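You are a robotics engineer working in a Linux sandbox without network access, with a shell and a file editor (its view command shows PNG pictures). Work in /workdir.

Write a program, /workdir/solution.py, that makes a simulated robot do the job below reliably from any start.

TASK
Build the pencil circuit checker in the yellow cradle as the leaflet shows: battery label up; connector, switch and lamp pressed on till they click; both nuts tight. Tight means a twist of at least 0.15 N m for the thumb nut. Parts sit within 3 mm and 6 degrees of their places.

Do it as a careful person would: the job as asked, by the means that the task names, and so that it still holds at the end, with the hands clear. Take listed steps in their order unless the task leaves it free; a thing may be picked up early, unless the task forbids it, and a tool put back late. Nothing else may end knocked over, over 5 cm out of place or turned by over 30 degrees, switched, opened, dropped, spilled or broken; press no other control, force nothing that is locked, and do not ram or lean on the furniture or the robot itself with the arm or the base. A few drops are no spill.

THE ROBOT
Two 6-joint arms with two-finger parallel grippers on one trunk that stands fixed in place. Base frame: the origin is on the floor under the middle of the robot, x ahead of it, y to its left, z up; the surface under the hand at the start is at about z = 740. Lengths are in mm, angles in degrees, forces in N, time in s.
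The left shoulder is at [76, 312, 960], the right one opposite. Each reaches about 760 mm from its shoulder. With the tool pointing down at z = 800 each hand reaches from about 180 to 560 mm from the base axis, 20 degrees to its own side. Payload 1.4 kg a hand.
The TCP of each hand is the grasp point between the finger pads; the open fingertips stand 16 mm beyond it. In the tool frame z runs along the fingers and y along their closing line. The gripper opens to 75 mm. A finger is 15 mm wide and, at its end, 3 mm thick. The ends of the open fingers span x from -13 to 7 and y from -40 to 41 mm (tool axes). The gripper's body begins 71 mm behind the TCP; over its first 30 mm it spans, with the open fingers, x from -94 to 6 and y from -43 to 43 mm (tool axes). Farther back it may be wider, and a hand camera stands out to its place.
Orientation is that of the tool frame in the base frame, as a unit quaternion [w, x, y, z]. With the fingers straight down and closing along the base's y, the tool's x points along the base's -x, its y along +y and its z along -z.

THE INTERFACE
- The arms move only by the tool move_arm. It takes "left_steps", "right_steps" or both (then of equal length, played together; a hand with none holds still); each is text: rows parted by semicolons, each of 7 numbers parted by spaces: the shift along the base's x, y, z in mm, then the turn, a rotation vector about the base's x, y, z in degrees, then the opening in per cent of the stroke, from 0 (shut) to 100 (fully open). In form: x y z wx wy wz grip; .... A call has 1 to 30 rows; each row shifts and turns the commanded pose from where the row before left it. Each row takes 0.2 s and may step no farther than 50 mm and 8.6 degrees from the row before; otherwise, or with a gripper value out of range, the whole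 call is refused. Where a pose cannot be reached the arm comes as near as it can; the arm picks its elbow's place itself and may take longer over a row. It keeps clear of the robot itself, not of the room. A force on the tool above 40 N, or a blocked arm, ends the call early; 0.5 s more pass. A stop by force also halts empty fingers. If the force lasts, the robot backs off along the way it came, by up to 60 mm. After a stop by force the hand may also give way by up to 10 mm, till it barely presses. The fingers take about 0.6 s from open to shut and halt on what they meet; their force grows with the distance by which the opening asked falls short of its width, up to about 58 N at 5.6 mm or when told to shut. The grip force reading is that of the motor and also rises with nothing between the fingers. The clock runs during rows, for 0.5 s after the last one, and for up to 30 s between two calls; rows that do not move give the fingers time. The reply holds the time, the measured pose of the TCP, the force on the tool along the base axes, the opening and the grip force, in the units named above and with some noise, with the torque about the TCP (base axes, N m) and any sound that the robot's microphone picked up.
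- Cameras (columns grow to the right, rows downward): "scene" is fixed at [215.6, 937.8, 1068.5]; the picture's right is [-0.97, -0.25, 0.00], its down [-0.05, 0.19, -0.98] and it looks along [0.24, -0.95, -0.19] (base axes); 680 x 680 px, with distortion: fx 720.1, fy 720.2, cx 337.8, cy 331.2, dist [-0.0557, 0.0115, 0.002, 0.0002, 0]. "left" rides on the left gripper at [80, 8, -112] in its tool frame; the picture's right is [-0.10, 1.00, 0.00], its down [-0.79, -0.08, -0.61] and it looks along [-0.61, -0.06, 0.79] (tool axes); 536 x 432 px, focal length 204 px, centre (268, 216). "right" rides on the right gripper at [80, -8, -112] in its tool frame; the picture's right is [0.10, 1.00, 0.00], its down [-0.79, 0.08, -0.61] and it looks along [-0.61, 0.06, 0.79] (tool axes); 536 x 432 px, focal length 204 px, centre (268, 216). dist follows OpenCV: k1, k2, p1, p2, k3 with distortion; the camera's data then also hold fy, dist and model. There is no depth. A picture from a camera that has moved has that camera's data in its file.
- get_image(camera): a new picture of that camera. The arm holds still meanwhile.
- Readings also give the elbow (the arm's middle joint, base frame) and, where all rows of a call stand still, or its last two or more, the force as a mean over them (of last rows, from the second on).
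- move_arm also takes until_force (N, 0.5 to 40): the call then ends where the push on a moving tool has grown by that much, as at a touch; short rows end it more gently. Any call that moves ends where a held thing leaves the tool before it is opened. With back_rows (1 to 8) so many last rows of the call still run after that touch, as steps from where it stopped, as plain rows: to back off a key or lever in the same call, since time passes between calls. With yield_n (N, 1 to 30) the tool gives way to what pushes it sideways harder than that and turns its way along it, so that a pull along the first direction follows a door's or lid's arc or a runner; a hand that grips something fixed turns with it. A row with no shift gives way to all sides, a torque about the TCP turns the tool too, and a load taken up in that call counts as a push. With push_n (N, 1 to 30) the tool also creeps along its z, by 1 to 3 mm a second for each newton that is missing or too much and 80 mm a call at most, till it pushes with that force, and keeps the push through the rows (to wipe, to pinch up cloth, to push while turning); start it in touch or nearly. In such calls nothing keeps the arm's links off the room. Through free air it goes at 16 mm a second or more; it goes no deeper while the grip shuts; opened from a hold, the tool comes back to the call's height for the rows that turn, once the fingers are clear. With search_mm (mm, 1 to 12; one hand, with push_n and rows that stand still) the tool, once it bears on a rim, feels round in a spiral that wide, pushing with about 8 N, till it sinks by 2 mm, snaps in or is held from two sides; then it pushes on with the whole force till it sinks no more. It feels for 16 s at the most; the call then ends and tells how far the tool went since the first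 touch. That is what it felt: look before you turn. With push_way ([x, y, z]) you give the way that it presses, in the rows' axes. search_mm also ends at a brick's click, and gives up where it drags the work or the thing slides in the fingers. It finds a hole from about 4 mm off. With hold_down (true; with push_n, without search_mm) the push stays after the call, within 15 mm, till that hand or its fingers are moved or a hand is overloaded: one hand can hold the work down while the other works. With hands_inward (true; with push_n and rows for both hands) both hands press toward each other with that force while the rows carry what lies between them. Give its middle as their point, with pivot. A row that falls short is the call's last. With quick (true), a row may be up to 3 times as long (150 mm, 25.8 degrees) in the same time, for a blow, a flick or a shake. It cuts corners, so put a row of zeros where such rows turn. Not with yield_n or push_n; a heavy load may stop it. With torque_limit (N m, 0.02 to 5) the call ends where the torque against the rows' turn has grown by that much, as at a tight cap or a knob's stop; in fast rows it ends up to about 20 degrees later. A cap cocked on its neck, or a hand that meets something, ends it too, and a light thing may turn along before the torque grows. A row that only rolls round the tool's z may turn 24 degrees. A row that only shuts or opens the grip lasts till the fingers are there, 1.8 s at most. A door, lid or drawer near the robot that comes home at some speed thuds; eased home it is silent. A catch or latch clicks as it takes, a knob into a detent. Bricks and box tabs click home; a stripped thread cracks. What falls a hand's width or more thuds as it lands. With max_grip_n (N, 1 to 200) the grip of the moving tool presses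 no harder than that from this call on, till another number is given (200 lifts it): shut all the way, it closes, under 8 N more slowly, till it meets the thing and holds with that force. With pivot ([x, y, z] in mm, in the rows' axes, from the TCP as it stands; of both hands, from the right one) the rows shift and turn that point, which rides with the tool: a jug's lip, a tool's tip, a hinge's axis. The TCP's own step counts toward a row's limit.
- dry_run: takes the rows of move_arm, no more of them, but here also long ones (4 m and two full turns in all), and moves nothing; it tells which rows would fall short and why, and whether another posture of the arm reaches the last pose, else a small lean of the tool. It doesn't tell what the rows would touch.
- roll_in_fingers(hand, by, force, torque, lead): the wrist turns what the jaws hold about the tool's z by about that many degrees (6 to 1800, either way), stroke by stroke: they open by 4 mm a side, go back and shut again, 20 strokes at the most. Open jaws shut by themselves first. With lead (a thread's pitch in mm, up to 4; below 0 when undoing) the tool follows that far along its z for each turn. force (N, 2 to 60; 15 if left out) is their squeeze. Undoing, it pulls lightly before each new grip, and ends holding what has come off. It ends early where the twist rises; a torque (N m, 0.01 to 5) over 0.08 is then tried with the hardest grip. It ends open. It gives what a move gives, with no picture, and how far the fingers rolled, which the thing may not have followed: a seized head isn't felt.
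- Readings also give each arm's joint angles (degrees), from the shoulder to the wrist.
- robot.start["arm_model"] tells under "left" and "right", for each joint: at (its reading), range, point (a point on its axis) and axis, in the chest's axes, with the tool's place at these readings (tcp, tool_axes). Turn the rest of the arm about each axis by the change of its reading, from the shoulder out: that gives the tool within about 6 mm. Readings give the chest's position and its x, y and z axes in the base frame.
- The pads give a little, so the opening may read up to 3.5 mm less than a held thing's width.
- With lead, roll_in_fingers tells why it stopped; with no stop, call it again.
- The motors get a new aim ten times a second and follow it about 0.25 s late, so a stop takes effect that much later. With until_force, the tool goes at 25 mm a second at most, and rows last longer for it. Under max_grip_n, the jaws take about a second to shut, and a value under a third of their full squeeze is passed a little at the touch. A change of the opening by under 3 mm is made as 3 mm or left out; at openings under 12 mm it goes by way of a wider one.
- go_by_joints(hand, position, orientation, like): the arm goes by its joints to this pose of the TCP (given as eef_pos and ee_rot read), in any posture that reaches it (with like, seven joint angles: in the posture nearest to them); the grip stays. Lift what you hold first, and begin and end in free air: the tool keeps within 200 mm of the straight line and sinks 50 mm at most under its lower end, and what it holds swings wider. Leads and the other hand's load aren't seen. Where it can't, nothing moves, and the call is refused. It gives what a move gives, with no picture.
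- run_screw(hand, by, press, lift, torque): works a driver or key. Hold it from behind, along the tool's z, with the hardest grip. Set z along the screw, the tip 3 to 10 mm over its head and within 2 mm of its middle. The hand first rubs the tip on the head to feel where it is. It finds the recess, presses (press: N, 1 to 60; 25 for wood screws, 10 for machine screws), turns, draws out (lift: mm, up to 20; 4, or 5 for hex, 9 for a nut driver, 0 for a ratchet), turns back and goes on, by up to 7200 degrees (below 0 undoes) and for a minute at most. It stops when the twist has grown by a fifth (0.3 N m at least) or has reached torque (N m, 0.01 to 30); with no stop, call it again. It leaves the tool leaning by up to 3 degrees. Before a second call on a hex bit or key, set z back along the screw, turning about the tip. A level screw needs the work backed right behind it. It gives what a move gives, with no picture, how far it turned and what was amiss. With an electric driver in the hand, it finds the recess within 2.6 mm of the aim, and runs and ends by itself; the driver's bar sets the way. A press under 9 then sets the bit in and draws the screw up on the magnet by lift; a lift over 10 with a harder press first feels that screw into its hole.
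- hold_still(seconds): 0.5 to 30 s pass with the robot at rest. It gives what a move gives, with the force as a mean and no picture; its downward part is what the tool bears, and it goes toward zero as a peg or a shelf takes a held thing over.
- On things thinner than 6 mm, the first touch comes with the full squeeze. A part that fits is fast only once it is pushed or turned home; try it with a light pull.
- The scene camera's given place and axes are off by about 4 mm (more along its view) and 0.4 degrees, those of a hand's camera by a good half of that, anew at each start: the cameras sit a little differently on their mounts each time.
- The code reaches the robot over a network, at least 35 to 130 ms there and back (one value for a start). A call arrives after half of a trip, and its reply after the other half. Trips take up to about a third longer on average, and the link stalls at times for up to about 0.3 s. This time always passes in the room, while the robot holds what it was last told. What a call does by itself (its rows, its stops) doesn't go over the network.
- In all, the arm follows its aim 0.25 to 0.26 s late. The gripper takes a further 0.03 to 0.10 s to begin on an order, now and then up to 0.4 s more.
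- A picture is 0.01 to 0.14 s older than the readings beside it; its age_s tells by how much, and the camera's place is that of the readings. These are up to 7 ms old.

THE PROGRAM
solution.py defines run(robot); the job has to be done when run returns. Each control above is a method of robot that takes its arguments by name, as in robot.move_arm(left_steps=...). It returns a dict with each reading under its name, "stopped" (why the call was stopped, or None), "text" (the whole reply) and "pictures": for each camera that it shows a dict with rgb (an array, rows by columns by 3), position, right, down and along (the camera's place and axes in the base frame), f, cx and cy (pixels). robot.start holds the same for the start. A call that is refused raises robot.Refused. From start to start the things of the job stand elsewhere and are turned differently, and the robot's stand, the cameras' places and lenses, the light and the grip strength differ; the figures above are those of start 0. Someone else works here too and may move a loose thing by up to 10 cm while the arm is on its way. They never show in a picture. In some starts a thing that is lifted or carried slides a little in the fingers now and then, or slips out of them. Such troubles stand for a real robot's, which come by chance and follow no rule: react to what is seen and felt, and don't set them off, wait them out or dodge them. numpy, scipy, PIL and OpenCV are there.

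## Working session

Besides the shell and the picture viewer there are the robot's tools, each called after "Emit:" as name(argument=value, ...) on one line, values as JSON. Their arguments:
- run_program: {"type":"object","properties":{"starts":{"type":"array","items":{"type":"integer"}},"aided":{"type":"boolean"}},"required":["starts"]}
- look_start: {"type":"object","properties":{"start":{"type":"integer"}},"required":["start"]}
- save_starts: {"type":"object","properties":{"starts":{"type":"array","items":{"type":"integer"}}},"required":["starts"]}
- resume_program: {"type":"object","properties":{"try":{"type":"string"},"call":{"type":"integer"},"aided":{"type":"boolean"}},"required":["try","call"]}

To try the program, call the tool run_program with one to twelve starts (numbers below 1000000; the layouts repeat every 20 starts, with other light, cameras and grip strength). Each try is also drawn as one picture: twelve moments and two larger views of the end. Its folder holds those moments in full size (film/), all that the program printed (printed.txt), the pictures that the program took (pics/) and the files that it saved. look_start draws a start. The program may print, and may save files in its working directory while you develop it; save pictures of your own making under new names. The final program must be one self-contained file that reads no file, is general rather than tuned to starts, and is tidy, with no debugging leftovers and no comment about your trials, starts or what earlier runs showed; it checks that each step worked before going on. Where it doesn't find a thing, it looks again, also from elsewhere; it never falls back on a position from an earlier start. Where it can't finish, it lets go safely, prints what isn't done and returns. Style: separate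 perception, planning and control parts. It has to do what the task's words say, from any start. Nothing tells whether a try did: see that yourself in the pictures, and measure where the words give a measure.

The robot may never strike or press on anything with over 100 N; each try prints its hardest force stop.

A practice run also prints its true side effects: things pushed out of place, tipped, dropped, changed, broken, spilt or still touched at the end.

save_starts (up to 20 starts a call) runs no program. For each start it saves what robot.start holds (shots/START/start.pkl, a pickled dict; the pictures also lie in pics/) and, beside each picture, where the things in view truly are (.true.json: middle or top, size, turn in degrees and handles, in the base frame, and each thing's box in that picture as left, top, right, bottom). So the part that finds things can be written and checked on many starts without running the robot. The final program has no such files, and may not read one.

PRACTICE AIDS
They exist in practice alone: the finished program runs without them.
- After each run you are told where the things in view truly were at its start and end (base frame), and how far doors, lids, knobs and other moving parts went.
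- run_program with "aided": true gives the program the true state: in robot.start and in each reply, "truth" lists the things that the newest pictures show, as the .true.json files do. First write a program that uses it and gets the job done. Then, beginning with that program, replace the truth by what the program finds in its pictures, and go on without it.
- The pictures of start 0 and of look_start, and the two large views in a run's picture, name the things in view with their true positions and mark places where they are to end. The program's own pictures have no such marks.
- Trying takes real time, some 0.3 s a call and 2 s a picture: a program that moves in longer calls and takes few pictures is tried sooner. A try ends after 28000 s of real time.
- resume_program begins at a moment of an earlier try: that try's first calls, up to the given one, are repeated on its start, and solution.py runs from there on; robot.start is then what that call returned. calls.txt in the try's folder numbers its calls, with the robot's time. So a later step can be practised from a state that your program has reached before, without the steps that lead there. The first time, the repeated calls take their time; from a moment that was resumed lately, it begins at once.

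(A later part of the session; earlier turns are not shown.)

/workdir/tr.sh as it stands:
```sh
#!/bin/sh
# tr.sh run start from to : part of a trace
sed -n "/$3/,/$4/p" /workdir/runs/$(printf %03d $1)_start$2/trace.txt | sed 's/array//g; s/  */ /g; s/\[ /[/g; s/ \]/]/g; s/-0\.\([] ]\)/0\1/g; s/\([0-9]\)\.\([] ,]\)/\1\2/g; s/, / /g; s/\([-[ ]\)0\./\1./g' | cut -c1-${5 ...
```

Emit:
run_program(starts=[202,205,207,213,216,217,218,219,203,215,208,214], aided=true)

```text
start 202: the program ran to its end; ended at 1164 s after 740 calls; force stops 0; side effects: none; picture: runs/022_start202/film.png
truly, at the start (base frame, mm): kit battery middle [524.0, 260.0, 761.0], turned -90.0 degrees; probe pencil middle [473.0, 180.0, 769.0], turned -1.0 degrees; probe pencil middle [473.0, 130.0, 769.0], turned -1.0 degrees; clamp bar middle [594.0, -45.0, 756.0], turned 148.0 degrees; clamp bar middle [598.0, 38.0, 756.0], turned 51.0 degrees; battery connector middle [425.0, 260.0, 759.0], turned -90.0 degrees; thumb nut middle [330.0, -51.0, 759.0], turned 55.0 degrees; thumb nut middle [368.0, -151.0, 759.0], turned 146.0 degrees; plug-in switch middle [619.0, -216.0, 765.0], turned -12.0 degrees; plug-in lamp middle [554.0, -263.0, 767.0], turned 25.0 degrees; grey school sock middle [362.0, 564.0, 748.0], its own corners (two of the hem, then the upper outer ends) [[397.0, 705.0, 749.0], [296.0, 570.0, 749.0], [372.0, 412.0, 750.0], [421.0, 440.0, 751.0]], the middle of its top edge [367.0, 592.0, 745.0], 100% lying open; sock tray middle [400.0, 563.0, 746.0], turned -90.0 degrees; grey school sock middle [446.0, 564.0, 748.0], its own corners (two of the hem, then the upper outer ends) [[481.0, 705.0, 749.0], [380.0, 570.0, 749.0], [456.0, 412.0, 750.0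], [505.0, 440.0, 751.0]], the middle of its top edge [451.0, 592.0, 745.0], 100% lying open; checker cradle middle [453.0, 5.0, 773.0], turned -90.0 degrees; green work board middle [475.0, 5.0, 755.0], turned -90.0 degrees; pink wiping cloth middle [626.0, 508.0, 766.0], its own corners [[661.0, 420.0, 753.0], [649.0, 491.0, 745.0], [591.0, 631.0, 786.0], [664.0, 449.0, 777.0]], 24% lying open
truly, at the end (base frame, mm): kit battery middle [473.0, 5.0, 766.0], turned -90.0 degrees; probe pencil middle [505.0, 27.0, 771.0], turned 179.0 degrees; probe pencil middle [504.0, -19.0, 771.0], turned 180.0 degrees; clamp bar middle [431.0, 5.0, 779.0], turned 89.0 degrees; clamp bar middle [524.0, 4.0, 779.0], turned 89.0 degrees; battery connector middle [502.0, 5.0, 766.0], turned -90.0 degrees; thumb nut middle [525.0, 4.0, 790.0], turned 0.0 degrees; thumb nut middle [431.0, 5.0, 790.0], turned -63.0 degrees; plug-in switch middle [387.0, 20.0, 772.0], turned 90.0 degrees; plug-in lamp middle [387.0, -10.0, 775.0], turned 90.0 degrees; grey school sock middle [362.0, 564.0, 748.0], its own corners (two of the hem, then the upper outer ends) [[397.0, 705.0, 749.0], [296.0, 570.0, 749.0], [372.0, 412.0, 750.0], [421.0, 440.0, 751.0]], the middle of its top edge [367.0, 592.0, 745.0], 100% lying open; sock tray middle [400.0, 563.0, 746.0], turned -90.0 degrees; grey school sock middle [446.0, 564.0, 748.0], its own corners (two of the hem, then the upper outer ends) [[481.0, 705.0, 749.0], [380.0, 570.0, 749.0], [456.0, 412.0, 750.0], [505.0, 440.0, 751.0]], the middle of its top edge [451.0, 592.0, 745.0], 100% lying open; pink wiping cloth middle [626.0, 508.0, 766.0], its own corners [[661.0, 420.0, 753.0], [649.0, 491.0, 745.0], [591.0, 631.0, 786.0], [664.0, 449.0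, 777.0]], 24% lying open
switch: the switch is not where it was
The circuit checker is built.

start 205: the program ran to its end; ended at 833 s after 387 calls; force stops 0; side effects: none; picture: runs/022_start205/film.png
truly, at the start (base frame, mm): kit battery middle [424.0, 260.0, 761.0], turned -90.0 degrees; probe pencil middle [373.0, 180.0, 769.0], turned 0.0 degrees; probe pencil middle [373.0, 130.0, 769.0], turned 0.0 degrees; clamp bar middle [446.0, -95.0, 756.0], turned -102.0 degrees; clamp bar middle [451.0, 148.0, 756.0], turned 179.0 degrees; battery connector middle [325.0, 260.0, 759.0], turned -90.0 degrees; thumb nut middle [279.0, -108.0, 759.0], turned 6.0 degrees; thumb nut middle [310.0, -160.0, 759.0], turned 90.0 degrees; plug-in switch middle [288.0, -283.0, 765.0], turned -1.0 degrees; plug-in lamp middle [490.0, -293.0, 767.0], turned -32.0 degrees; checker cradle middle [353.0, 5.0, 773.0], turned -90.0 degrees; green work board middle [375.0, 5.0, 755.0], turned -90.0 degrees; circuit checker leaflet middle [681.0, -16.0, 873.0], turned -95.0 degrees
truly, at the end (base frame, mm): kit battery middle [374.0, 4.0, 766.0], turned -90.0 degrees; probe pencil middle [373.0, 180.0, 769.0], turned 5.0 degrees; probe pencil middle [373.0, 130.0, 769.0], turned 5.0 degrees; clamp bar middle [446.0, -95.0, 756.0], turned -102.0 degrees; clamp bar middle [451.0, 148.0, 756.0], turned 179.0 degrees; battery connector middle [410.0, 4.0, 764.0], turned -89.0 degrees; thumb nut middle [279.0, -108.0, 759.0], turned 6.0 degrees; thumb nut middle [310.0, -160.0, 759.0], turned 90.0 degrees; plug-in switch middle [288.0, -283.0, 765.0], turned -1.0 degrees; plug-in lamp middle [490.0, -293.0, 767.0], turned -32.0 degrees; grey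 school sock middle [262.0, 564.0, 748.0], its own corners (two of the hem, then the upper outer ends) [[297.0, 705.0, 749.0], [196.0, 570.0, 749.0], [272.0, 412.0, 750.0], [321.0, 440.0, 751.0]], the middle of its top edge [267.0, 592.0, 745.0], 100% lying open; grey school sock middle [346.0, 564.0, 748.0], its own corners (two of the hem, then the upper outer ends) [[381.0, 705.0, 749.0], [280.0, 570.0, 749.0], [356.0, 412.0, 750.0], [405.0, 440.0, 751.0]], the middle of its top edge [351.0, 592.0, 745.0], 100% lying open; sock tray middle [300.0, 563.0, 746.0], turned -90.0 degrees; washing tray middle [545.0, 563.0, 757.0], turned -90.0 degrees; shirt tub middle [590.0, -605.0, 775.0], turned 0.0 degrees; orange t-shirt middle [609.0, -591.0, 779.0], its own corners (two of the hem, then the upper outer ends) [[669.0, -567.0, 745.0], [618.0, -614.0, 745.0], [501.0, -581.0, 745.0], [584.0, -552.0, 745.0]], the middle of its top edge [593.0, -569.0, 820.0], 17% lying open
connector: it does not click home
connector: the connector is not where it was
connector: the fingers missed the connector
connector: no connector is to be found
connector: no hand can take it
Stopped: the connector could not be fitted.  Not done: connector, right pencil, left pencil, far clamp bar, near clamp bar, near thumb nut, far thumb nut, switch, lamp

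start 207: the program ran to its end; ended at 973 s after 625 calls; force stops 0; side effects: none; picture: runs/022_start207/film.png
truly, at the start (base frame, mm): kit battery middle [474.0, 210.0, 761.0], turned -90.0 degrees; probe pencil middle [423.0, 130.0, 769.0], turned -2.0 degrees; probe pencil middle [423.0, 80.0, 769.0], turned -2.0 degrees; clamp bar middle [529.0, 82.0, 756.0], turned -173.0 degrees; clamp bar middle [380.0, -163.0, 756.0], turned -48.0 degrees; battery connector middle [375.0, 210.0, 759.0], turned -90.0 degrees; thumb nut middle [555.0, -65.0, 759.0], turned 61.0 degrees; thumb nut middle [392.0, -223.0, 759.0], turned 175.0 degrees; plug-in switch middle [355.0, -322.0, 765.0], turned 156.0 degrees; plug-in lamp middle [448.0, -347.0, 767.0], turned -78.0 degrees; grey school sock middle [312.0, 514.0, 748.0], its own corners (two of the hem, then the upper outer ends) [[347.0, 655.0, 749.0], [246.0, 520.0, 749.0], [322.0, 362.0, 750.0], [371.0, 390.0, 751.0]], the middle of its top edge [317.0, 542.0, 745.0], 100% lying open; sock tray middle [350.0, 513.0, 746.0], turned -90.0 degrees; grey school sock middle [396.0, 514.0, 748.0], its own corners (two of the hem, then the upper outer ends) [[431.0, 655.0, 749.0], [330.0, 520.0, 749.0], [406.0, 362.0, 750.0], [455.0, 390.0, 751.0]], the middle of its top edge [401.0, 542.0, 745.0], 100% lying open; checker cradle middle [403.0, -45.0, 773.0], turned -90.0 degrees; green work board middle [425.0, -45.0, 755.0], turned -90.0 degrees; pink wiping cloth middle [576.0, 458.0, 766.0], its own corners [[611.0, 370.0, 753.0], [599.0, 441.0, 745.0], [541.0, 581.0, 786.0], [614.0, 399.0, 777.0]], 24% lying open
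truly, at the end (base frame, mm): kit battery middle [423.0, -46.0, 766.0], turned -91.0 degrees; probe pencil middle [455.0, -69.0, 771.0], turned -174.0 degrees; probe pencil middle [455.0, -23.0, 771.0], turned -179.0 degrees; clamp bar middle [475.0, -47.0, 779.0], turned -91.0 degrees; clamp bar middle [381.0, -44.0, 779.0], turned -91.0 degrees; battery connector middle [453.0, -46.0, 766.0], turned -91.0 degrees; thumb nut middle [381.0, -45.0, 790.0], turned -99.0 degrees; thumb nut middle [475.0, -46.0, 790.0], turned 179.0 degrees; plug-in switch middle [337.0, -30.0, 772.0], turned -91.0 degrees; plug-in lamp middle [337.0, -60.0, 775.0], turned 89.0 degrees; grey school sock middle [312.0, 514.0, 748.0], its own corners (two of the hem, then the upper outer ends) [[347.0, 655.0, 749.0], [246.0, 520.0, 749.0], [322.0, 362.0, 750.0], [371.0, 390.0, 751.0]], the middle of its top edge [317.0, 542.0, 745.0], 100% lying open; sock tray middle [350.0, 513.0, 746.0], turned -90.0 degrees; grey school sock middle [396.0, 514.0, 748.0], its own corners (two of the hem, then the upper outer ends) [[431.0, 655.0, 749.0], [330.0, 520.0, 749.0], [406.0, 362.0, 750.0], [455.0, 390.0, 751.0]], the middle of its top edge [401.0, 542.0, 745.0], 100% lying open; pink wiping cloth middle [576.0, 458.0, 766.0], its own corners [[611.0, 370.0, 753.0], [599.0, 441.0, 745.0], [541.0, 581.0, 786.0], [614.0, 399.0, 777.0]], 24% lying open; washing tray middle [595.0, 513.0, 757.0], turned -90.0 degrees; blue wiping cloth middle [595.0, 600.0, 762.0], its own corners [[639.0, 583.0, 745.0], [583.0, 509.0, 746.0], [580.0, 638.0, 775.0], [653.0, 686.0, 757.0]], 24% lying open
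near thumb nut: stopped in row 13 (right hand): the held thing left the tool; the commanded pose is now the measured one
The circuit checker is built.

start 213: the program ran to its end; ended at 837 s after 530 calls; force stops 0; side effects: none; picture: runs/022_start213/film.png
truly, at the start (base frame, mm): kit battery middle [374.0, 310.0, 761.0], turned -90.0 degrees; probe pencil middle [323.0, 230.0, 769.0], turned 0.0 degrees; probe pencil middle [323.0, 180.0, 769.0], turned 0.0 degrees; clamp bar middle [464.0, -59.0, 756.0], turned -88.0 degrees; clamp bar middle [419.0, 209.0, 756.0], turned -164.0 degrees; battery connector middle [275.0, 310.0, 759.0], turned -90.0 degrees; thumb nut middle [312.0, -74.0, 759.0], turned 168.0 degrees; thumb nut middle [221.0, -126.0, 759.0], turned -2.0 degrees; plug-in switch middle [216.0, -169.0, 765.0], turned -179.0 degrees; plug-in lamp middle [236.0, -265.0, 767.0], turned 57.0 degrees; checker cradle middle [303.0, 55.0, 773.0], turned -90.0 degrees; green work board middle [325.0, 55.0, 755.0], turned -90.0 degrees; circuit checker leaflet middle [616.0, 5.0, 873.0], turned -92.0 degrees; pink wiping cloth middle [476.0, 559.0, 766.0], its own corners [[510.0, 471.0, 753.0], [499.0, 541.0, 745.0], [441.0, 681.0, 786.0], [514.0, 499.0, 777.0]], 24% lying open
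truly, at the end (base frame, mm): kit battery middle [324.0, 55.0, 766.0], turned -90.0 degrees; probe pencil middle [356.0, 78.0, 771.0], turned 172.0 degrees; probe pencil middle [356.0, 31.0, 771.0], turned 172.0 degrees; clamp bar middle [281.0, 54.0, 779.0], turned -90.0 degrees; clamp bar middle [375.0, 55.0, 779.0], turned -90.0 degrees; battery connector middle [353.0, 54.0, 766.0], turned -90.0 degrees; thumb nut middle [282.0, 55.0, 790.0], turned -175.0 degrees; thumb nut middle [376.0, 54.0, 790.0], turned 117.0 degrees; plug-in switch middle [238.0, 69.0, 772.0], turned -90.0 degrees; plug-in lamp middle [237.0, 40.0, 775.0], turned 90.0 degrees; grey school sock middle [296.0, 614.0, 748.0], its own corners (two of the hem, then the upper outer ends) [[331.0, 756.0, 749.0], [230.0, 620.0, 749.0], [306.0, 462.0, 750.0], [355.0, 490.0, 751.0]], the middle of its top edge [300.0, 642.0, 745.0], 100% lying open; grey school sock middle [212.0, 614.0, 748.0], its own corners (two of the hem, then the upper outer ends) [[247.0, 756.0, 749.0], [146.0, 620.0, 749.0], [222.0, 462.0, 750.0], [271.0, 490.0, 751.0]], the middle of its top edge [216.0, 642.0, 745.0], 100% lying open; sock tray middle [250.0, 613.0, 746.0], turned -90.0 degrees; washing tray middle [495.0, 613.0, 757.0], turned -90.0 degrees; shirt tub middle [540.0, -555.0, 775.0], turned 0.0 degrees; orange t-shirt middle [559.0, -541.0, 779.0], its own corners (two of the hem, then the upper outer ends) [[619.0, -517.0, 745.0], [568.0, -564.0, 745.0], [451.0, -530.0, 745.0], [535.0, -502.0, 745.0]], the middle of its top edge [543.0, -519.0, 820.0], 17% lying open
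The circuit checker is built.

start 216: the program ran to its end; ended at 797 s after 498 calls; force stops 0; side effects: none; picture: runs/022_start216/film.png
truly, at the start (base frame, mm): kit battery middle [424.0, 160.0, 761.0], turned -90.0 degrees; probe pencil middle [373.0, 80.0, 769.0], turned 1.0 degrees; probe pencil middle [373.0, 30.0, 769.0], turned 1.0 degrees; clamp bar middle [479.0, -174.0, 756.0], turned 36.0 degrees; clamp bar middle [389.0, -185.0, 756.0], turned 68.0 degrees; battery connector middle [325.0, 160.0, 759.0], turned -90.0 degrees; thumb nut middle [240.0, -204.0, 759.0], turned -99.0 degrees; thumb nut middle [338.0, -262.0, 759.0], turned 124.0 degrees; plug-in switch middle [395.0, -354.0, 765.0], turned 29.0 degrees; plug-in lamp middle [498.0, -385.0, 767.0], turned 36.0 degrees; checker cradle middle [353.0, -95.0, 773.0], turned -90.0 degrees; green work board middle [375.0, -95.0, 755.0], turned -90.0 degrees; circuit checker leaflet middle [676.0, -137.0, 873.0], turned -100.0 degrees
truly, at the end (base frame, mm): kit battery middle [373.0, -95.0, 766.0], turned -90.0 degrees; probe pencil middle [406.0, -73.0, 771.0], turned 179.0 degrees; probe pencil middle [405.0, -119.0, 771.0], turned 179.0 degrees; clamp bar middle [425.0, -95.0, 779.0], turned -91.0 degrees; clamp bar middle [331.0, -95.0, 779.0], turned 89.0 degrees; battery connector middle [403.0, -95.0, 766.0], turned -90.0 degrees; thumb nut middle [425.0, -95.0, 790.0], turned -98.0 degrees; thumb nut middle [331.0, -95.0, 790.0], turned -35.0 degrees; plug-in switch middle [287.0, -80.0, 772.0], turned 90.0 degrees; plug-in lamp middle [287.0, -109.0, 775.0], turned 90.0 degrees; grey school sock middle [262.0, 464.0, 748.0], its own corners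 (two of the hem, then the upper outer ends) [[297.0, 605.0, 749.0], [196.0, 470.0, 749.0], [272.0, 312.0, 750.0], [321.0, 340.0, 751.0]], the middle of its top edge [267.0, 492.0, 745.0], 100% lying open; sock tray middle [300.0, 463.0, 746.0], turned -90.0 degrees; grey school sock middle [346.0, 464.0, 748.0], its own corners (two of the hem, then the upper outer ends) [[381.0, 605.0, 749.0], [280.0, 470.0, 749.0], [356.0, 312.0, 750.0], [405.0, 340.0, 751.0]], the middle of its top edge [351.0, 492.0, 745.0], 100% lying open; pink wiping cloth middle [526.0, 408.0, 766.0], its own corners [[561.0, 320.0, 753.0], [549.0, 391.0, 745.0], [491.0, 531.0, 786.0], [564.0, 349.0, 777.0]], 24% lying open; washing tray middle [545.0, 463.0, 757.0], turned -90.0 degrees; checker cradle middle [354.0, -95.0, 773.0], turned -90.0 degrees
connector: stopped in row 14 (left hand): the held thing left the tool; the commanded pose is now the measured one
The circuit checker is built.

start 217: the program ran to its end; ended at 866 s after 570 calls; force stops 0; side effects: none; picture: runs/022_start217/film.png
truly, at the start (base frame, mm): kit battery middle [424.0, 210.0, 761.0], turned -90.0 degrees; probe pencil middle [373.0, 130.0, 769.0], turned -1.0 degrees; probe pencil middle [373.0, 80.0, 769.0], turned -1.0 degrees; clamp bar middle [498.0, -65.0, 756.0], turned 154.0 degrees; clamp bar middle [503.0, 17.0, 756.0], turned -110.0 degrees; battery connector middle [325.0, 210.0, 759.0], turned -90.0 degrees; thumb nut middle [390.0, -163.0, 759.0], turned -140.0 degrees; thumb nut middle [243.0, -200.0, 759.0], turned -111.0 degrees; plug-in switch middle [453.0, -316.0, 765.0], turned -95.0 degrees; plug-in lamp middle [404.0, -392.0, 756.0], turned -23.0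 degrees; checker cradle middle [353.0, -45.0, 773.0], turned -90.0 degrees; green work board middle [375.0, -45.0, 755.0], turned -90.0 degrees; circuit checker leaflet middle [681.0, -101.0, 873.0], turned -89.0 degrees
truly, at the end (base frame, mm): kit battery middle [373.0, -45.0, 766.0], turned -91.0 degrees; probe pencil middle [405.0, -23.0, 771.0], turned 178.0 degrees; probe pencil middle [404.0, -69.0, 771.0], turned 178.0 degrees; clamp bar middle [425.0, -47.0, 779.0], turned -91.0 degrees; clamp bar middle [331.0, -44.0, 779.0], turned 89.0 degrees; battery connector middle [403.0, -46.0, 766.0], turned -91.0 degrees; thumb nut middle [331.0, -45.0, 790.0], turned -133.0 degrees; thumb nut middle [425.0, -46.0, 790.0], turned 32.0 degrees; plug-in switch middle [287.0, -29.0, 772.0], turned -91.0 degrees; plug-in lamp middle [287.0, -59.0, 775.0], turned -91.0 degrees; grey school sock middle [262.0, 514.0, 748.0], its own corners (two of the hem, then the upper outer ends) [[297.0, 655.0, 749.0], [196.0, 520.0, 749.0], [272.0, 362.0, 750.0], [321.0, 390.0, 751.0]], the middle of its top edge [267.0, 542.0, 745.0], 100% lying open; sock tray middle [300.0, 513.0, 746.0], turned -90.0 degrees; grey school sock middle [346.0, 514.0, 748.0], its own corners (two of the hem, then the upper outer ends) [[381.0, 655.0, 749.0], [280.0, 520.0, 749.0], [356.0, 362.0, 750.0], [405.0, 390.0, 751.0]], the middle of its top edge [351.0, 542.0, 745.0], 100% lying open; pink wiping cloth middle [526.0, 458.0, 766.0], its own corners [[561.0, 370.0, 753.0], [549.0, 441.0, 745.0], [491.0, 581.0, 786.0], [564.0, 399.0, 777.0]], 24% lying open; washing tray middle [545.0, 513.0, 757.0], turned -90.0 degrees; blue wiping cloth middle [545.0, 600.0, 762.0], its own corners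 [[589.0, 583.0, 745.0], [533.0, 509.0, 746.0], [530.0, 638.0, 775.0], [603.0, 686.0, 757.0]], 24% lying open
The circuit checker is built.

start 218: the program ran to its end; ended at 953 s after 627 calls; force stops 0; side effects: none; picture: runs/022_start218/film.png
truly, at the start (base frame, mm): kit battery middle [474.0, 260.0, 761.0], turned -90.0 degrees; probe pencil middle [423.0, 180.0, 769.0], turned -1.0 degrees; probe pencil middle [423.0, 130.0, 769.0], turned -1.0 degrees; clamp bar middle [535.0, -5.0, 756.0], turned 4.0 degrees; clamp bar middle [479.0, -61.0, 756.0], turned -156.0 degrees; battery connector middle [375.0, 260.0, 759.0], turned -90.0 degrees; thumb nut middle [288.0, -59.0, 759.0], turned -129.0 degrees; thumb nut middle [470.0, -155.0, 759.0], turned 176.0 degrees; plug-in switch middle [303.0, -290.0, 765.0], turned -91.0 degrees; plug-in lamp middle [546.0, -262.0, 767.0], turned -155.0 degrees; checker cradle middle [403.0, 5.0, 773.0], turned -90.0 degrees; green work board middle [425.0, 5.0, 755.0], turned -90.0 degrees; circuit checker leaflet middle [709.0, -66.0, 873.0], turned -87.0 degrees
truly, at the end (base frame, mm): kit battery middle [424.0, 5.0, 766.0], turned -91.0 degrees; probe pencil middle [456.0, 28.0, 771.0], turned 179.0 degrees; probe pencil middle [455.0, -18.0, 771.0], turned 178.0 degrees; clamp bar middle [381.0, 5.0, 779.0], turned -90.0 degrees; clamp bar middle [475.0, 5.0, 779.0], turned -90.0 degrees; battery connector middle [453.0, 5.0, 766.0], turned -91.0 degrees; thumb nut middle [475.0, 5.0, 790.0], turned -175.0 degrees; thumb nut middle [381.0, 5.0, 790.0], turned 153.0 degrees; plug-in switch middle [337.0, 21.0, 772.0], turned -90.0 degrees; plug-in lamp middle [337.0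, -9.0, 775.0], turned 90.0 degrees; grey school sock middle [312.0, 564.0, 748.0], its own corners (two of the hem, then the upper outer ends) [[347.0, 705.0, 749.0], [246.0, 570.0, 749.0], [322.0, 412.0, 750.0], [371.0, 440.0, 751.0]], the middle of its top edge [317.0, 592.0, 745.0], 100% lying open; sock tray middle [350.0, 563.0, 746.0], turned -90.0 degrees; grey school sock middle [396.0, 564.0, 748.0], its own corners (two of the hem, then the upper outer ends) [[431.0, 705.0, 749.0], [330.0, 570.0, 749.0], [406.0, 412.0, 750.0], [455.0, 440.0, 751.0]], the middle of its top edge [401.0, 592.0, 745.0], 100% lying open; washing tray middle [595.0, 563.0, 757.0], turned -90.0 degrees
The circuit checker is built.

start 219: the program ran to its end; ended at 864 s after 556 calls; force stops 0; side effects: none; picture: runs/022_start219/film.png
truly, at the start (base frame, mm): kit battery middle [424.0, 210.0, 761.0], turned -90.0 degrees; probe pencil middle [373.0, 130.0, 769.0], turned -4.0 degrees; probe pencil middle [373.0, 80.0, 769.0], turned -4.0 degrees; clamp bar middle [250.0, -178.0, 756.0], turned -11.0 degrees; clamp bar middle [507.0, -166.0, 756.0], turned -123.0 degrees; battery connector middle [325.0, 210.0, 759.0], turned -90.0 degrees; thumb nut middle [494.0, 51.0, 759.0], turned -80.0 degrees; thumb nut middle [327.0, -207.0, 759.0], turned 47.0 degrees; plug-in switch middle [276.0, -363.0, 765.0], turned 100.0 degrees; plug-in lamp middle [266.0, -270.0, 767.0], turned 10.0 degrees; checker cradle middle [353.0, -45.0, 773.0], turned -90.0 degrees; green work board middle [375.0, -45.0, 755.0], turned -90.0 degrees; circuit checker leaflet middle [688.0, -63.0, 873.0], turned -101.0 degrees
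truly, at the end (base frame, mm): kit battery middle [374.0, -45.0, 766.0], turned -91.0 degrees; probe pencil middle [406.0, -23.0, 771.0], turned -180.0 degrees; probe pencil middle [405.0, -69.0, 771.0], turned -179.0 degrees; clamp bar middle [332.0, -45.0, 779.0], turned -91.0 degrees; clamp bar middle [426.0, -46.0, 779.0], turned -91.0 degrees; battery connector middle [403.0, -45.0, 766.0], turned -91.0 degrees; thumb nut middle [331.0, -45.0, 790.0], turned 64.0 degrees; thumb nut middle [425.0, -46.0, 790.0], turned -172.0 degrees; plug-in switch middle [287.0, -30.0, 772.0], turned -91.0 degrees; plug-in lamp middle [287.0, -60.0, 774.0], turned 89.0 degrees; grey school sock middle [262.0, 514.0, 748.0], its own corners (two of the hem, then the upper outer ends) [[297.0, 655.0, 749.0], [196.0, 520.0, 749.0], [272.0, 362.0, 750.0], [321.0, 390.0, 751.0]], the middle of its top edge [267.0, 542.0, 745.0], 100% lying open; sock tray middle [300.0, 513.0, 746.0], turned -90.0 degrees; grey school sock middle [346.0, 514.0, 748.0], its own corners (two of the hem, then the upper outer ends) [[381.0, 655.0, 749.0], [280.0, 520.0, 749.0], [356.0, 362.0, 750.0], [405.0, 390.0, 751.0]], the middle of its top edge [351.0, 542.0, 745.0], 100% lying open; pink wiping cloth middle [526.0, 458.0, 766.0], its own corners [[561.0, 370.0, 753.0], [549.0, 441.0, 745.0], [491.0, 581.0, 786.0], [564.0, 399.0, 777.0]], 24% lying open; washing tray middle [545.0, 513.0, 757.0], turned -90.0 degrees; blue wiping cloth middle [545.0, 600.0, 762.0], its own corners [[589.0, 583.0, 745.0], [533.0, 509.0, 746.0], [530.0, 638.0, 775.0], [603.0, 686.0, 757.0]], 24% lying open
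battery: stopped in row 12 (left hand): the held thing left the tool; the commanded pose is now the measured one
The circuit checker is built.

start 203: the program ran to its end; ended at 916 s after 333 calls; force stops 0; side effects: tester cradle is still touched; picture: runs/022_start203/film.png
truly, at the start (base frame, mm): kit battery middle [524.0, 160.0, 761.0], turned -90.0 degrees; probe pencil middle [473.0, 80.0, 769.0], turned -1.0 degrees; probe pencil middle [473.0, 30.0, 769.0], turned -1.0 degrees; clamp bar middle [523.0, -2.0, 756.0], turned -49.0 degrees; clamp bar middle [456.0, -187.0, 756.0], turned -92.0 degrees; battery connector middle [425.0, 160.0, 759.0], turned -90.0 degrees; thumb nut middle [369.0, -181.0, 759.0], turned -32.0 degrees; thumb nut middle [339.0, -275.0, 759.0], turned 166.0 degrees; plug-in switch middle [645.0, -353.0, 750.0], turned -94.0 degrees; plug-in lamp middle [479.0, -361.0, 767.0], turned 141.0 degrees; grey school sock middle [362.0, 464.0, 748.0], its own corners (two of the hem, then the upper outer ends) [[397.0, 606.0, 749.0], [296.0, 470.0, 749.0], [372.0, 312.0, 750.0], [421.0, 340.0, 751.0]], the middle of its top edge [366.0, 492.0, 745.0], 100% lying open; sock tray middle [400.0, 463.0, 746.0], turned -90.0 degrees; grey school sock middle [446.0, 464.0, 748.0], its own corners (two of the hem, then the upper outer ends) [[481.0, 606.0, 749.0], [380.0, 470.0, 749.0], [456.0, 312.0, 750.0], [505.0, 340.0, 751.0]], the middle of its top edge [450.0, 492.0, 745.0], 100% lying open; checker cradle middle [454.0, -95.0, 773.0], turned -90.0 degrees; green work board middle [475.0, -95.0, 755.0], turned -90.0 degrees; pink wiping cloth middle [626.0, 409.0, 766.0], its own corners [[660.0,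 321.0, 753.0], [649.0, 391.0, 745.0], [591.0, 531.0, 786.0], [664.0, 350.0, 777.0]], 24% lying open
truly, at the end (base frame, mm): kit battery middle [246.0, -432.0, 933.0], turned 178.0 degrees; probe pencil middle [473.0, 80.0, 769.0], turned -83.0 degrees; probe pencil middle [473.0, 30.0, 769.0], turned 5.0 degrees; clamp bar middle [523.0, -2.0, 756.0], turned -49.0 degrees; clamp bar middle [456.0, -187.0, 756.0], turned -92.0 degrees; battery connector middle [479.0, -98.0, 759.0], turned 56.0 degrees; thumb nut middle [369.0, -181.0, 759.0], turned -32.0 degrees; thumb nut middle [339.0, -275.0, 759.0], turned 166.0 degrees; plug-in switch middle [645.0, -353.0, 750.0], turned -94.0 degrees; plug-in lamp middle [479.0, -361.0, 767.0], turned 141.0 degrees; checker cradle middle [248.0, -412.0, 940.0], turned 178.0 degrees; grey school sock middle [362.0, 464.0, 748.0], its own corners (two of the hem, then the upper outer ends) [[397.0, 606.0, 749.0], [296.0, 470.0, 749.0], [372.0, 312.0, 750.0], [421.0, 340.0, 751.0]], the middle of its top edge [366.0, 492.0, 745.0], 100% lying open; sock tray middle [400.0, 463.0, 746.0], turned -90.0 degrees; grey school sock middle [446.0, 464.0, 748.0], its own corners (two of the hem, then the upper outer ends) [[481.0, 606.0, 749.0], [380.0, 470.0, 749.0], [456.0, 312.0, 750.0], [505.0, 340.0, 751.0]], the middle of its top edge [450.0, 492.0, 745.0], 100% lying open; pink wiping cloth middle [626.0, 409.0, 766.0], its own corners [[660.0, 321.0, 753.0], [649.0, 391.0, 745.0], [591.0, 531.0, 786.0], [664.0, 350.0, 777.0]], 24% lying open; washing tray middle [645.0, 463.0, 757.0], turned -90.0 degrees
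connector: it does not click home
Stopped: the battery could not be fitted.  Not done: battery, connector, right pencil, left pencil, far clamp bar, near clamp bar, near thumb nut, far thumb nut, switch, lamp

start 215: the program ran to its end; ended at 1043 s after 678 calls; force stops 0; side effects: none; picture: runs/022_start215/film.png
truly, at the start (base frame, mm): kit battery middle [474.0, 210.0, 761.0], turned -90.0 degrees; probe pencil middle [423.0, 130.0, 769.0], turned -4.0 degrees; probe pencil middle [423.0, 80.0, 769.0], turned -4.0 degrees; clamp bar middle [547.0, -90.0, 756.0], turned 29.0 degrees; clamp bar middle [319.0, -144.0, 756.0], turned -81.0 degrees; battery connector middle [375.0, 210.0, 759.0], turned -90.0 degrees; thumb nut middle [511.0, 10.0, 759.0], turned -165.0 degrees; thumb nut middle [389.0, -204.0, 759.0], turned 9.0 degrees; plug-in switch middle [429.0, -401.0, 748.0], turned 159.0 degrees; plug-in lamp middle [307.0, -359.0, 767.0], turned 30.0 degrees; checker cradle middle [404.0, -45.0, 773.0], turned -90.0 degrees; green work board middle [425.0, -45.0, 755.0], turned -90.0 degrees; grey school sock middle [312.0, 514.0, 748.0], its own corners (two of the hem, then the upper outer ends) [[347.0, 656.0, 749.0], [246.0, 520.0, 749.0], [322.0, 362.0, 750.0], [371.0, 390.0, 751.0]], the middle of its top edge [316.0, 542.0, 745.0], 100% lying open; sock tray middle [350.0, 513.0, 746.0], turned -90.0 degrees; grey school sock middle [396.0, 514.0, 748.0], its own corners (two of the hem, then the upper outer ends) [[431.0, 656.0, 749.0], [330.0, 520.0, 749.0], [406.0, 362.0, 750.0], [455.0, 390.0, 751.0]], the middle of its top edge [400.0, 542.0, 745.0], 100% lying open; pink wiping cloth middle [576.0, 459.0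, 766.0], its own corners [[610.0, 371.0, 753.0], [599.0, 441.0, 745.0], [541.0, 581.0, 786.0], [614.0, 399.0, 777.0]], 24% lying open
truly, at the end (base frame, mm): kit battery middle [423.0, -45.0, 766.0], turned -91.0 degrees; probe pencil middle [455.0, -23.0, 771.0], turned 172.0 degrees; probe pencil middle [455.0, -69.0, 771.0], turned 170.0 degrees; clamp bar middle [475.0, -45.0, 779.0], turned 89.0 degrees; clamp bar middle [381.0, -44.0, 779.0], turned -91.0 degrees; battery connector middle [452.0, -45.0, 766.0], turned -91.0 degrees; thumb nut middle [381.0, -45.0, 790.0], turned 169.0 degrees; thumb nut middle [475.0, -46.0, 790.0], turned -33.0 degrees; plug-in switch middle [337.0, -29.0, 772.0], turned 89.0 degrees; plug-in lamp middle [337.0, -59.0, 775.0], turned 89.0 degrees; grey school sock middle [312.0, 514.0, 748.0], its own corners (two of the hem, then the upper outer ends) [[347.0, 656.0, 749.0], [246.0, 520.0, 749.0], [322.0, 362.0, 750.0], [371.0, 390.0, 751.0]], the middle of its top edge [316.0, 542.0, 745.0], 100% lying open; sock tray middle [350.0, 513.0, 746.0], turned -90.0 degrees; grey school sock middle [396.0, 514.0, 748.0], its own corners (two of the hem, then the upper outer ends) [[431.0, 656.0, 749.0], [330.0, 520.0, 749.0], [406.0, 362.0, 750.0], [455.0, 390.0, 751.0]], the middle of its top edge [400.0, 542.0, 745.0], 100% lying open; pink wiping cloth middle [576.0, 459.0, 766.0], its own corners [[610.0, 371.0, 753.0], [599.0, 441.0, 745.0], [541.0, 581.0, 786.0], [614.0, 399.0, 777.0]], 24% lying open; washing tray middle [595.0, 513.0, 757.0], turned -90.0 degrees; blue wiping cloth middle [595.0, 600.0, 762.0], its own corners [[638.0, 583.0, 745.0], [582.0, 510.0, 746.0], [580.0, 638.0, 775.0], [653.0, 687.0, 757.0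]], 24% lying open
The circuit checker is built.

start 208: the program ran to its end; ended at 872 s after 549 calls; force stops 0; side effects: none; picture: runs/022_start208/film.png
truly, at the start (base frame, mm): kit battery middle [424.0, 210.0, 761.0], turned -90.0 degrees; probe pencil middle [373.0, 130.0, 769.0], turned -1.0 degrees; probe pencil middle [373.0, 80.0, 769.0], turned -1.0 degrees; clamp bar middle [407.0, 125.0, 756.0], turned 98.0 degrees; clamp bar middle [479.0, 8.0, 756.0], turned -116.0 degrees; battery connector middle [325.0, 210.0, 759.0], turned -90.0 degrees; thumb nut middle [442.0, -158.0, 759.0], turned 114.0 degrees; thumb nut middle [267.0, -230.0, 759.0], turned 137.0 degrees; plug-in switch middle [291.0, -336.0, 765.0], turned 80.0 degrees; plug-in lamp middle [513.0, -309.0, 767.0], turned -60.0 degrees; checker cradle middle [354.0, -45.0, 773.0], turned -90.0 degrees; green work board middle [375.0, -45.0, 755.0], turned -90.0 degrees; circuit checker leaflet middle [656.0, -87.0, 873.0], turned -87.0 degrees
truly, at the end (base frame, mm): kit battery middle [373.0, -45.0, 766.0], turned -91.0 degrees; probe pencil middle [405.0, -69.0, 771.0], turned -169.0 degrees; probe pencil middle [406.0, -23.0, 771.0], turned -170.0 degrees; clamp bar middle [426.0, -46.0, 779.0], turned 89.0 degrees; clamp bar middle [332.0, -45.0, 779.0], turned 89.0 degrees; battery connector middle [403.0, -46.0, 766.0], turned -91.0 degrees; thumb nut middle [331.0, -45.0, 790.0], turned -84.0 degrees; thumb nut middle [425.0, -46.0, 790.0], turned 167.0 degrees; plug-in switch middle [287.0, -29.0, 772.0], turned 89.0 degrees; plug-in lamp middle [287.0, -59.0, 775.0], turned 90.0 degrees; grey school sock middle [262.0, 514.0, 748.0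], its own corners (two of the hem, then the upper outer ends) [[297.0, 655.0, 749.0], [196.0, 520.0, 749.0], [272.0, 362.0, 750.0], [321.0, 390.0, 751.0]], the middle of its top edge [267.0, 542.0, 745.0], 100% lying open; sock tray middle [300.0, 513.0, 746.0], turned -90.0 degrees; grey school sock middle [346.0, 514.0, 748.0], its own corners (two of the hem, then the upper outer ends) [[381.0, 655.0, 749.0], [280.0, 520.0, 749.0], [356.0, 362.0, 750.0], [405.0, 390.0, 751.0]], the middle of its top edge [351.0, 542.0, 745.0], 100% lying open; washing tray middle [545.0, 513.0, 757.0], turned -90.0 degrees; checker cradle middle [354.0, -45.0, 773.0], turned -91.0 degrees
The circuit checker is built.

start 214: the program ran to its end; ended at 1044 s after 688 calls; force stops 0; side effects: none; picture: runs/022_start214/film.png
truly, at the start (base frame, mm): kit battery middle [524.0, 260.0, 761.0], turned -90.0 degrees; probe pencil middle [473.0, 180.0, 769.0], turned -1.0 degrees; probe pencil middle [473.0, 130.0, 769.0], turned -1.0 degrees; clamp bar middle [568.0, 53.0, 756.0], turned -82.0 degrees; clamp bar middle [356.0, -93.0, 756.0], turned -34.0 degrees; battery connector middle [425.0, 260.0, 759.0], turned -90.0 degrees; thumb nut middle [343.0, -16.0, 759.0], turned -168.0 degrees; thumb nut middle [360.0, -147.0, 759.0], turned 58.0 degrees; plug-in switch middle [377.0, -279.0, 765.0], turned -178.0 degrees; plug-in lamp middle [496.0, -304.0, 767.0], turned 18.0 degrees; grey school sock middle [362.0, 564.0, 748.0], its own corners (two of the hem, then the upper outer ends) [[397.0, 706.0, 749.0], [296.0, 570.0, 749.0], [372.0, 412.0, 750.0], [421.0, 440.0, 751.0]], the middle of its top edge [366.0, 592.0, 745.0], 100% lying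 open; checker cradle middle [453.0, 5.0, 773.0], turned -90.0 degrees; sock tray middle [400.0, 563.0, 746.0], turned -90.0 degrees; green work board middle [475.0, 5.0, 755.0], turned -90.0 degrees; grey school sock middle [446.0, 564.0, 748.0], its own corners (two of the hem, then the upper outer ends) [[481.0, 706.0, 749.0], [380.0, 570.0, 749.0], [456.0, 412.0, 750.0], [505.0, 440.0, 751.0]], the middle of its top edge [450.0, 592.0, 745.0], 100% lying open; pink wiping cloth middle [626.0, 509.0, 766.0], its own corners [[660.0, 421.0, 753.0], [649.0, 491.0, 745.0], [591.0, 631.0, 786.0], [664.0, 450.0, 777.0]], 24% lying open
truly, at the end (base frame, mm): kit battery middle [474.0, 5.0, 766.0], turned -91.0 degrees; probe pencil middle [506.0, 28.0, 771.0], turned 165.0 degrees; probe pencil middle [505.0, -18.0, 771.0], turned 159.0 degrees; clamp bar middle [432.0, 6.0, 779.0], turned -91.0 degrees; clamp bar middle [525.0, 5.0, 779.0], turned -91.0 degrees; battery connector middle [503.0, 4.0, 766.0], turned -91.0 degrees; thumb nut middle [525.0, 4.0, 790.0], turned 132.0 degrees; thumb nut middle [431.0, 5.0, 790.0], turned -146.0 degrees; plug-in switch middle [388.0, 20.0, 772.0], turned -91.0 degrees; plug-in lamp middle [387.0, -9.0, 775.0], turned 89.0 degrees; grey school sock middle [362.0, 564.0, 748.0], its own corners (two of the hem, then the upper outer ends) [[397.0, 706.0, 749.0], [296.0, 570.0, 749.0], [372.0, 412.0, 750.0], [421.0, 440.0, 751.0]], the middle of its top edge [366.0, 592.0, 745.0], 100% lying open; sock tray middle [400.0, 563.0, 746.0], turned -90.0 degrees; grey school sock middle [446.0, 564.0, 748.0], its own corners (two of the hem, then the upper outer ends) [[481.0, 706.0, 749.0], [380.0, 570.0, 749.0], [456.0, 412.0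, 750.0], [505.0, 440.0, 751.0]], the middle of its top edge [450.0, 592.0, 745.0], 100% lying open; pink wiping cloth middle [626.0, 509.0, 766.0], its own corners [[660.0, 421.0, 753.0], [649.0, 491.0, 745.0], [591.0, 631.0, 786.0], [664.0, 450.0, 777.0]], 24% lying open
The circuit checker is built.
```

```bash
cd /workdir && ./tr.sh 22 203 "FITTED connector" "does not click" 170 | head -90
```

```text
 FITTED connector [-.99 .6 0 0 0 1.23] False
 weights con .80/904
STEP connector
 #144 t=278/773 r 27 [-8.8 2.3 12.4 1.7 6 89.1] g75 F [1.4 .4 1.0] T [-.06 .02 -.01] w 74.9 .0 
 #145 look [3.3 .7 64.7] off [0 -.6 -.5 .1 -.2 -.2] 
 pinch right [-3.44 .17 13.7] [29.33 .87 12.7] [-28.32 35.03] [0 0 -1] [0 -1 0]
 #146 t=280/777 r 2 [0 0 0 0 0 0] g63 F [1.07 .67 .31] T [.02 -.01 -.03] w 62.9 .0 
 #147 t=282/779 r 10 [.5 -.5 -19 -.2 -.1 .1] g63 F [.2 -.3 1.0] T [-.02 .0 -.02] w 62.9 .0 
 #148 look [3.5 1.9 49.2] off [0 .4 .2 0 -.1 .1] 
 line up [-.12 -1.82 -3.84 -.26 .43 -.31]
 #149 t=285/782 r 10 [-.1 -1.5 -3 -.2 .3 -.3] g63 F [.0 -1.0 .7] T [-.01 .01 .03] w 62.9 .0 
 #150 look [3.4 1.2 45] off [-.1 .5 .1 -.1 0 .1] 
 line up [-.07 -1.08 .36 -.12 .19 -.07]
 #151 t=288/785 r 10 [0 -.7 .1 -.1 .1 -.1] g63 F [-1.0 .2 .7] T [.0 .07 .04] w 62.9 .1 
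 #152 look [3 -.1 44.7] off [-.2 .2 0 0 -.1 0] 
 line up [.36 .2 .71 .04 -.26 .06]
 #153 t=289/787 r 3 [.3 0 -3.9 0 -.2 0] g63 F [.6 .1 .8] T [.02 .02 .03] w 62.9 .0 
 #154 look [3.1 -.1 40.8] off [.1 .3 -.1 0 0 0] 
 lowered 11.8 [.29 .16 .36 .04 -.26 .07] -.4
 #155 t=291/790 r 3 [.1 .1 -4.2 0 -.1 0] g63 F [1.4 -1.0 .7] T [.01 -.01 .0] w 62.9 .0 
 #156 look [2 -.8 34.2] off [-.2 .3 -.6 0 .1 .1] 
 lowered 7.5 [1.35 .84 2.67 -.05 -.13 .07] -2.7
 #157 t=292/793 r 3 [.5 .4 -4.3 0 -.1 0] g63 F [-1.7 -2.0 1.4] T [-.01 .0 -.01] w 62.9 .1 
 #158 look [3.5 -.1 33.2] off [.1 .1 .2 0 -.1 0] 
 lowered 3.2 [-.18 .17 -.51 -.12 .11 .08] .5
 #159 t=293/796 r 3 [-.1 .1 -4.2 0 0 0] g63 F [.4 .4 7.0] T [.01 -.23 .03] w 62.8 .1 
 #160 look [3.9 -.2 32.6] off [0 .5 .7 0 -.1 .1] 
 lowered -1.0 [-.59 .23 -4.2 .2 .42 -.03] 4.2
 #161 t=295/801 r 4 [0 0 0 0 0 0] g63 F [-2.9 -1.6 6.1] T [.04 -.16 .03] w 62.9 .0 
 #162 look [4 -.2 32.4] off [.1 .3 .9 0 -.1 .1] 
 lowered -1.0 [-.64 .3 -4.03 .5 .61 -.12] 4.0
 CAUGHT at 3.0 spot [0 0] landed [.64 -.3] lead [-.32 .15]
 #163 t=296/804 r 2 [-1.1 -.3 7 0 .1 -.1] g63 F [1.6 1.6 1.1] T [.03 -.09 .04] w 62.9 .0 
 #164 t=298/807 r 10 [0 0 -.4 0 0 0] g63 F [.3 -.3 .1] T [-.02 -.01 .02] w 62.9 .0 
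 #165 look [2.8 -.5 35.4] off [.6 -1 .1 .1 0 0] 
 line up [.07 .7 -.42 .01 -.1 -.02]
 #166 t=301/810 r 10 [-.1 .7 -.4 0 -.1 0] g63 F [-.9 .6 .4] T [.0 .0 .01] w 62.9 .0 
 #167 look [2.6 .7 35.3] off [-.5 .9 0 -.1 0 .1] 
 line up [.25 -.53 -.33 .1 .04 .06]
 #168 t=304/813 r 10 [.4 -.6 -.2 0 0 0] g63 F [1.5 -.1 1.3] T [-.02 .01 .0] w 62.9 .1 
 #169 look [2.4 0 34.4] off [.6 -1 -.1 -.1 0 -.1] 
 line up [.44 .17 .56 -.04 .04 .02]
 #170 t=305/816 r 2 [0 .6 -2.9 0 0 .1] g63 F [-1.2 -.9 2.4] T [.02 -.04 .02] w 62.9 .0 
 #171 look [3.4 .3 33.1] off [.1 -.1 .5 .1 0 0] 
 lowered 2.3 [-.22 -.22 -1.47 -.01 .19 .02] 1.5
 #172 t=306/819 r 3 [-.1 -.2 -3.2 0 .1 0] g63 F [.4 .4 5.6] T [-.01 -.14 .05] w 62.9 .0 
 #173 look [4 .2 32.5] off [-.4 1.3 .8 0 -.2 .1] 
 lowered -1.0 [-.85 -.18 -4.13 .35 .63 -.12] 4.1
 #174 t=308/822 r 4 [0 0 0 0 0 0] g63 F [-2.4 -1.0 4.6] T [-.01 -.15 -.02] w 62.9 .0 
 #175 look [4.1 .2 32.5] off [-.6 1.5 1 -.1 -.2 .2] 
 lowered -1.0 [-.9 -.17 -4.08 .74 .8 -.16] 4.1
 CAUGHT at 3.1 spot [-.2 0] landed [.7 .17] lead [-.77 .07]
 #176 t=309/825 r 2 [-.5 -.1 7 0 -.1 0] g63 F [-.3 .3 .5] T [.01 -.05 .02] w 62.9 .0 
 #177 t=312/829 r 10 [.1 -.1 -.5 0 0 0] g63 F [-.4 -.3 .5] T [.01 .01 -.01] w 62.9 .0 
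 #178 look [2.4 0 35.1] off [0 .1 .1 .1 -.1 0] 
 line up [-.24 .11 -.11 -.01 .12 -.13]
 #179 t=313/832 r 3 [-.2 .1 -3.4 0 .1 -.1] g63 F [-1.1 -1.4 1.2] T [.01 -.07 -.02] w 62.9 .0 
 #180 look [3.6 .2 33] off [.3 -.4 .6 -.1 -.1 -.1] 
 lowered 2.3 [-.61 -.18 -1.32 .04 .36 -.14] 1.3
 #181 t=314/835 r 3 [-.3 -.1 -3.2 0 .1 -.1] g63 F [.3 1.1 7.4] T [-.01 -.27 .02] w 62.9 .1 
 #182 look [4.1 .3 32.6] off [.1 1.2 .8 -.2 -.2 .1] 
 lowered -1.0 [-1.17 -.2 -4.18 .36 .61 -.09] 4.2
 #183 t=316/839 r 4 [.1 -.1 0 0 0 0] g63 F [-2.3 -1.1 6.4] T [.04 -.21 .01] w 62.9 .1 
 #184 look [4.2 .2 32.6] off [-.1 1.5 .9 -.1 -.2 .2] 
 lowered -1.0 [-1.23 -.15 -4.16 .49 .64 -.12] 4.2
 CAUGHT at 3.2 spot [-.4 0] landed [.83 .15] lead [-1.39 -.01]
 #185 t=317/842 r 2 [-.4 0 7.1 0 -.1 .1] g63 F [2.0 1.4 1.0] T [.02 -.07 -.01] w 63.0 .6 
 #186 t=319/845 r 10 [0 0 -.5 0 0 0] g63 F [-.1 .2 .7] T [-.01 .0 .03] w 62.9 .2 
 #187 look [1.8 .6 34.7] off [0 0 .2 0 -.1 0] 
 line up [-.24 -.56 .34 -.15 .11 .07]
 #188 t=322/848 r 10 [-.2 -.5 .2 -.1 .1 .1] g63 F [-2.3 -1.0 1.2] T [.02 -.04 -.01] w 62.9 .1 
 #189 look [1.1 .7 34.2] off [-.1 .4 -.1 .1 0 .1] 
 line up [.5 -.63 .89 -.13 .01 -.12]
 #190 t=325/853 r 10 [.3 -.5 .5 -.1 0 -.1] g63 F [-.2 -.4 .5] T [-.02 -.01 -.03] w 62.9 .0 
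 #191 look [1.2 -.1 35.8] off [-.5 .4 .1 -.1 0 0] 
 line up [.35 .2 -.75 -.04 .09 .29]
 #192 t=326/855 r 3 [.4 0 -3.7 0 0 .1] g63 F [-1.0 .1 2.0] T [.01 .01 .02] w 62.9 .1 
 #193 look [1.6 .1 33.4] off [.2 -.1 .3 0 0 0] 
 lowered 2.3 [1.34 -.01 -1.66 0 .03 .29] 1.7
 #194 t=328/858 r 3 [.5 0 -3.3 0 0 .1] g63 F [-2.3 -1.2 5.8] T [.02 -.19 .02] w 62.9 .1 
 #195 look [4 0 32.9] off [.3 .2 1.1 0 -.2 0] 
 lowered -1.0 [-1.02 .02 -4.53 .25 .5 .16] 4.5
 #196 t=329/862 r 4 [-.1 0 .1 0 0 0] g63 F [.1 1.3 8.5] T [.04 -.28 .01] w 62.8 .1 
 #197 look [4 0 32.9] off [.1 .3 .8 -.1 -.1 .1] 
 lowered -1.0 [-1.07 .08 -4.46 .42 .44 .12] 4.5
 CAUGHT at 3.5 spot [-.4 0] landed [.67 -.08] lead [-1.92 .03]
 #198 t=330/865 r 2 [0 0 0 0 0 0] g63 F [.53 1.12 6.94] T [.04 -.2 .0] w 62.9 .0 
 #199 t=332/867 r 6 [1.9 -.7 33.5 -.4 -.3 -.2] g63 F [1.6 .6 -.8] T [.0 -.06 .01] w 62.9 .1 
 #200 t=335/869 r 10 [-.7 1.5 -12.7 .6 .1 .2] g63 F [-1.9 -1.3 -.5] T [-.03 .0 .02] w 62.9 .0 
 #201 look [3 .2 49] off [.2 -.4 -.2 -.1 0 0] 
```

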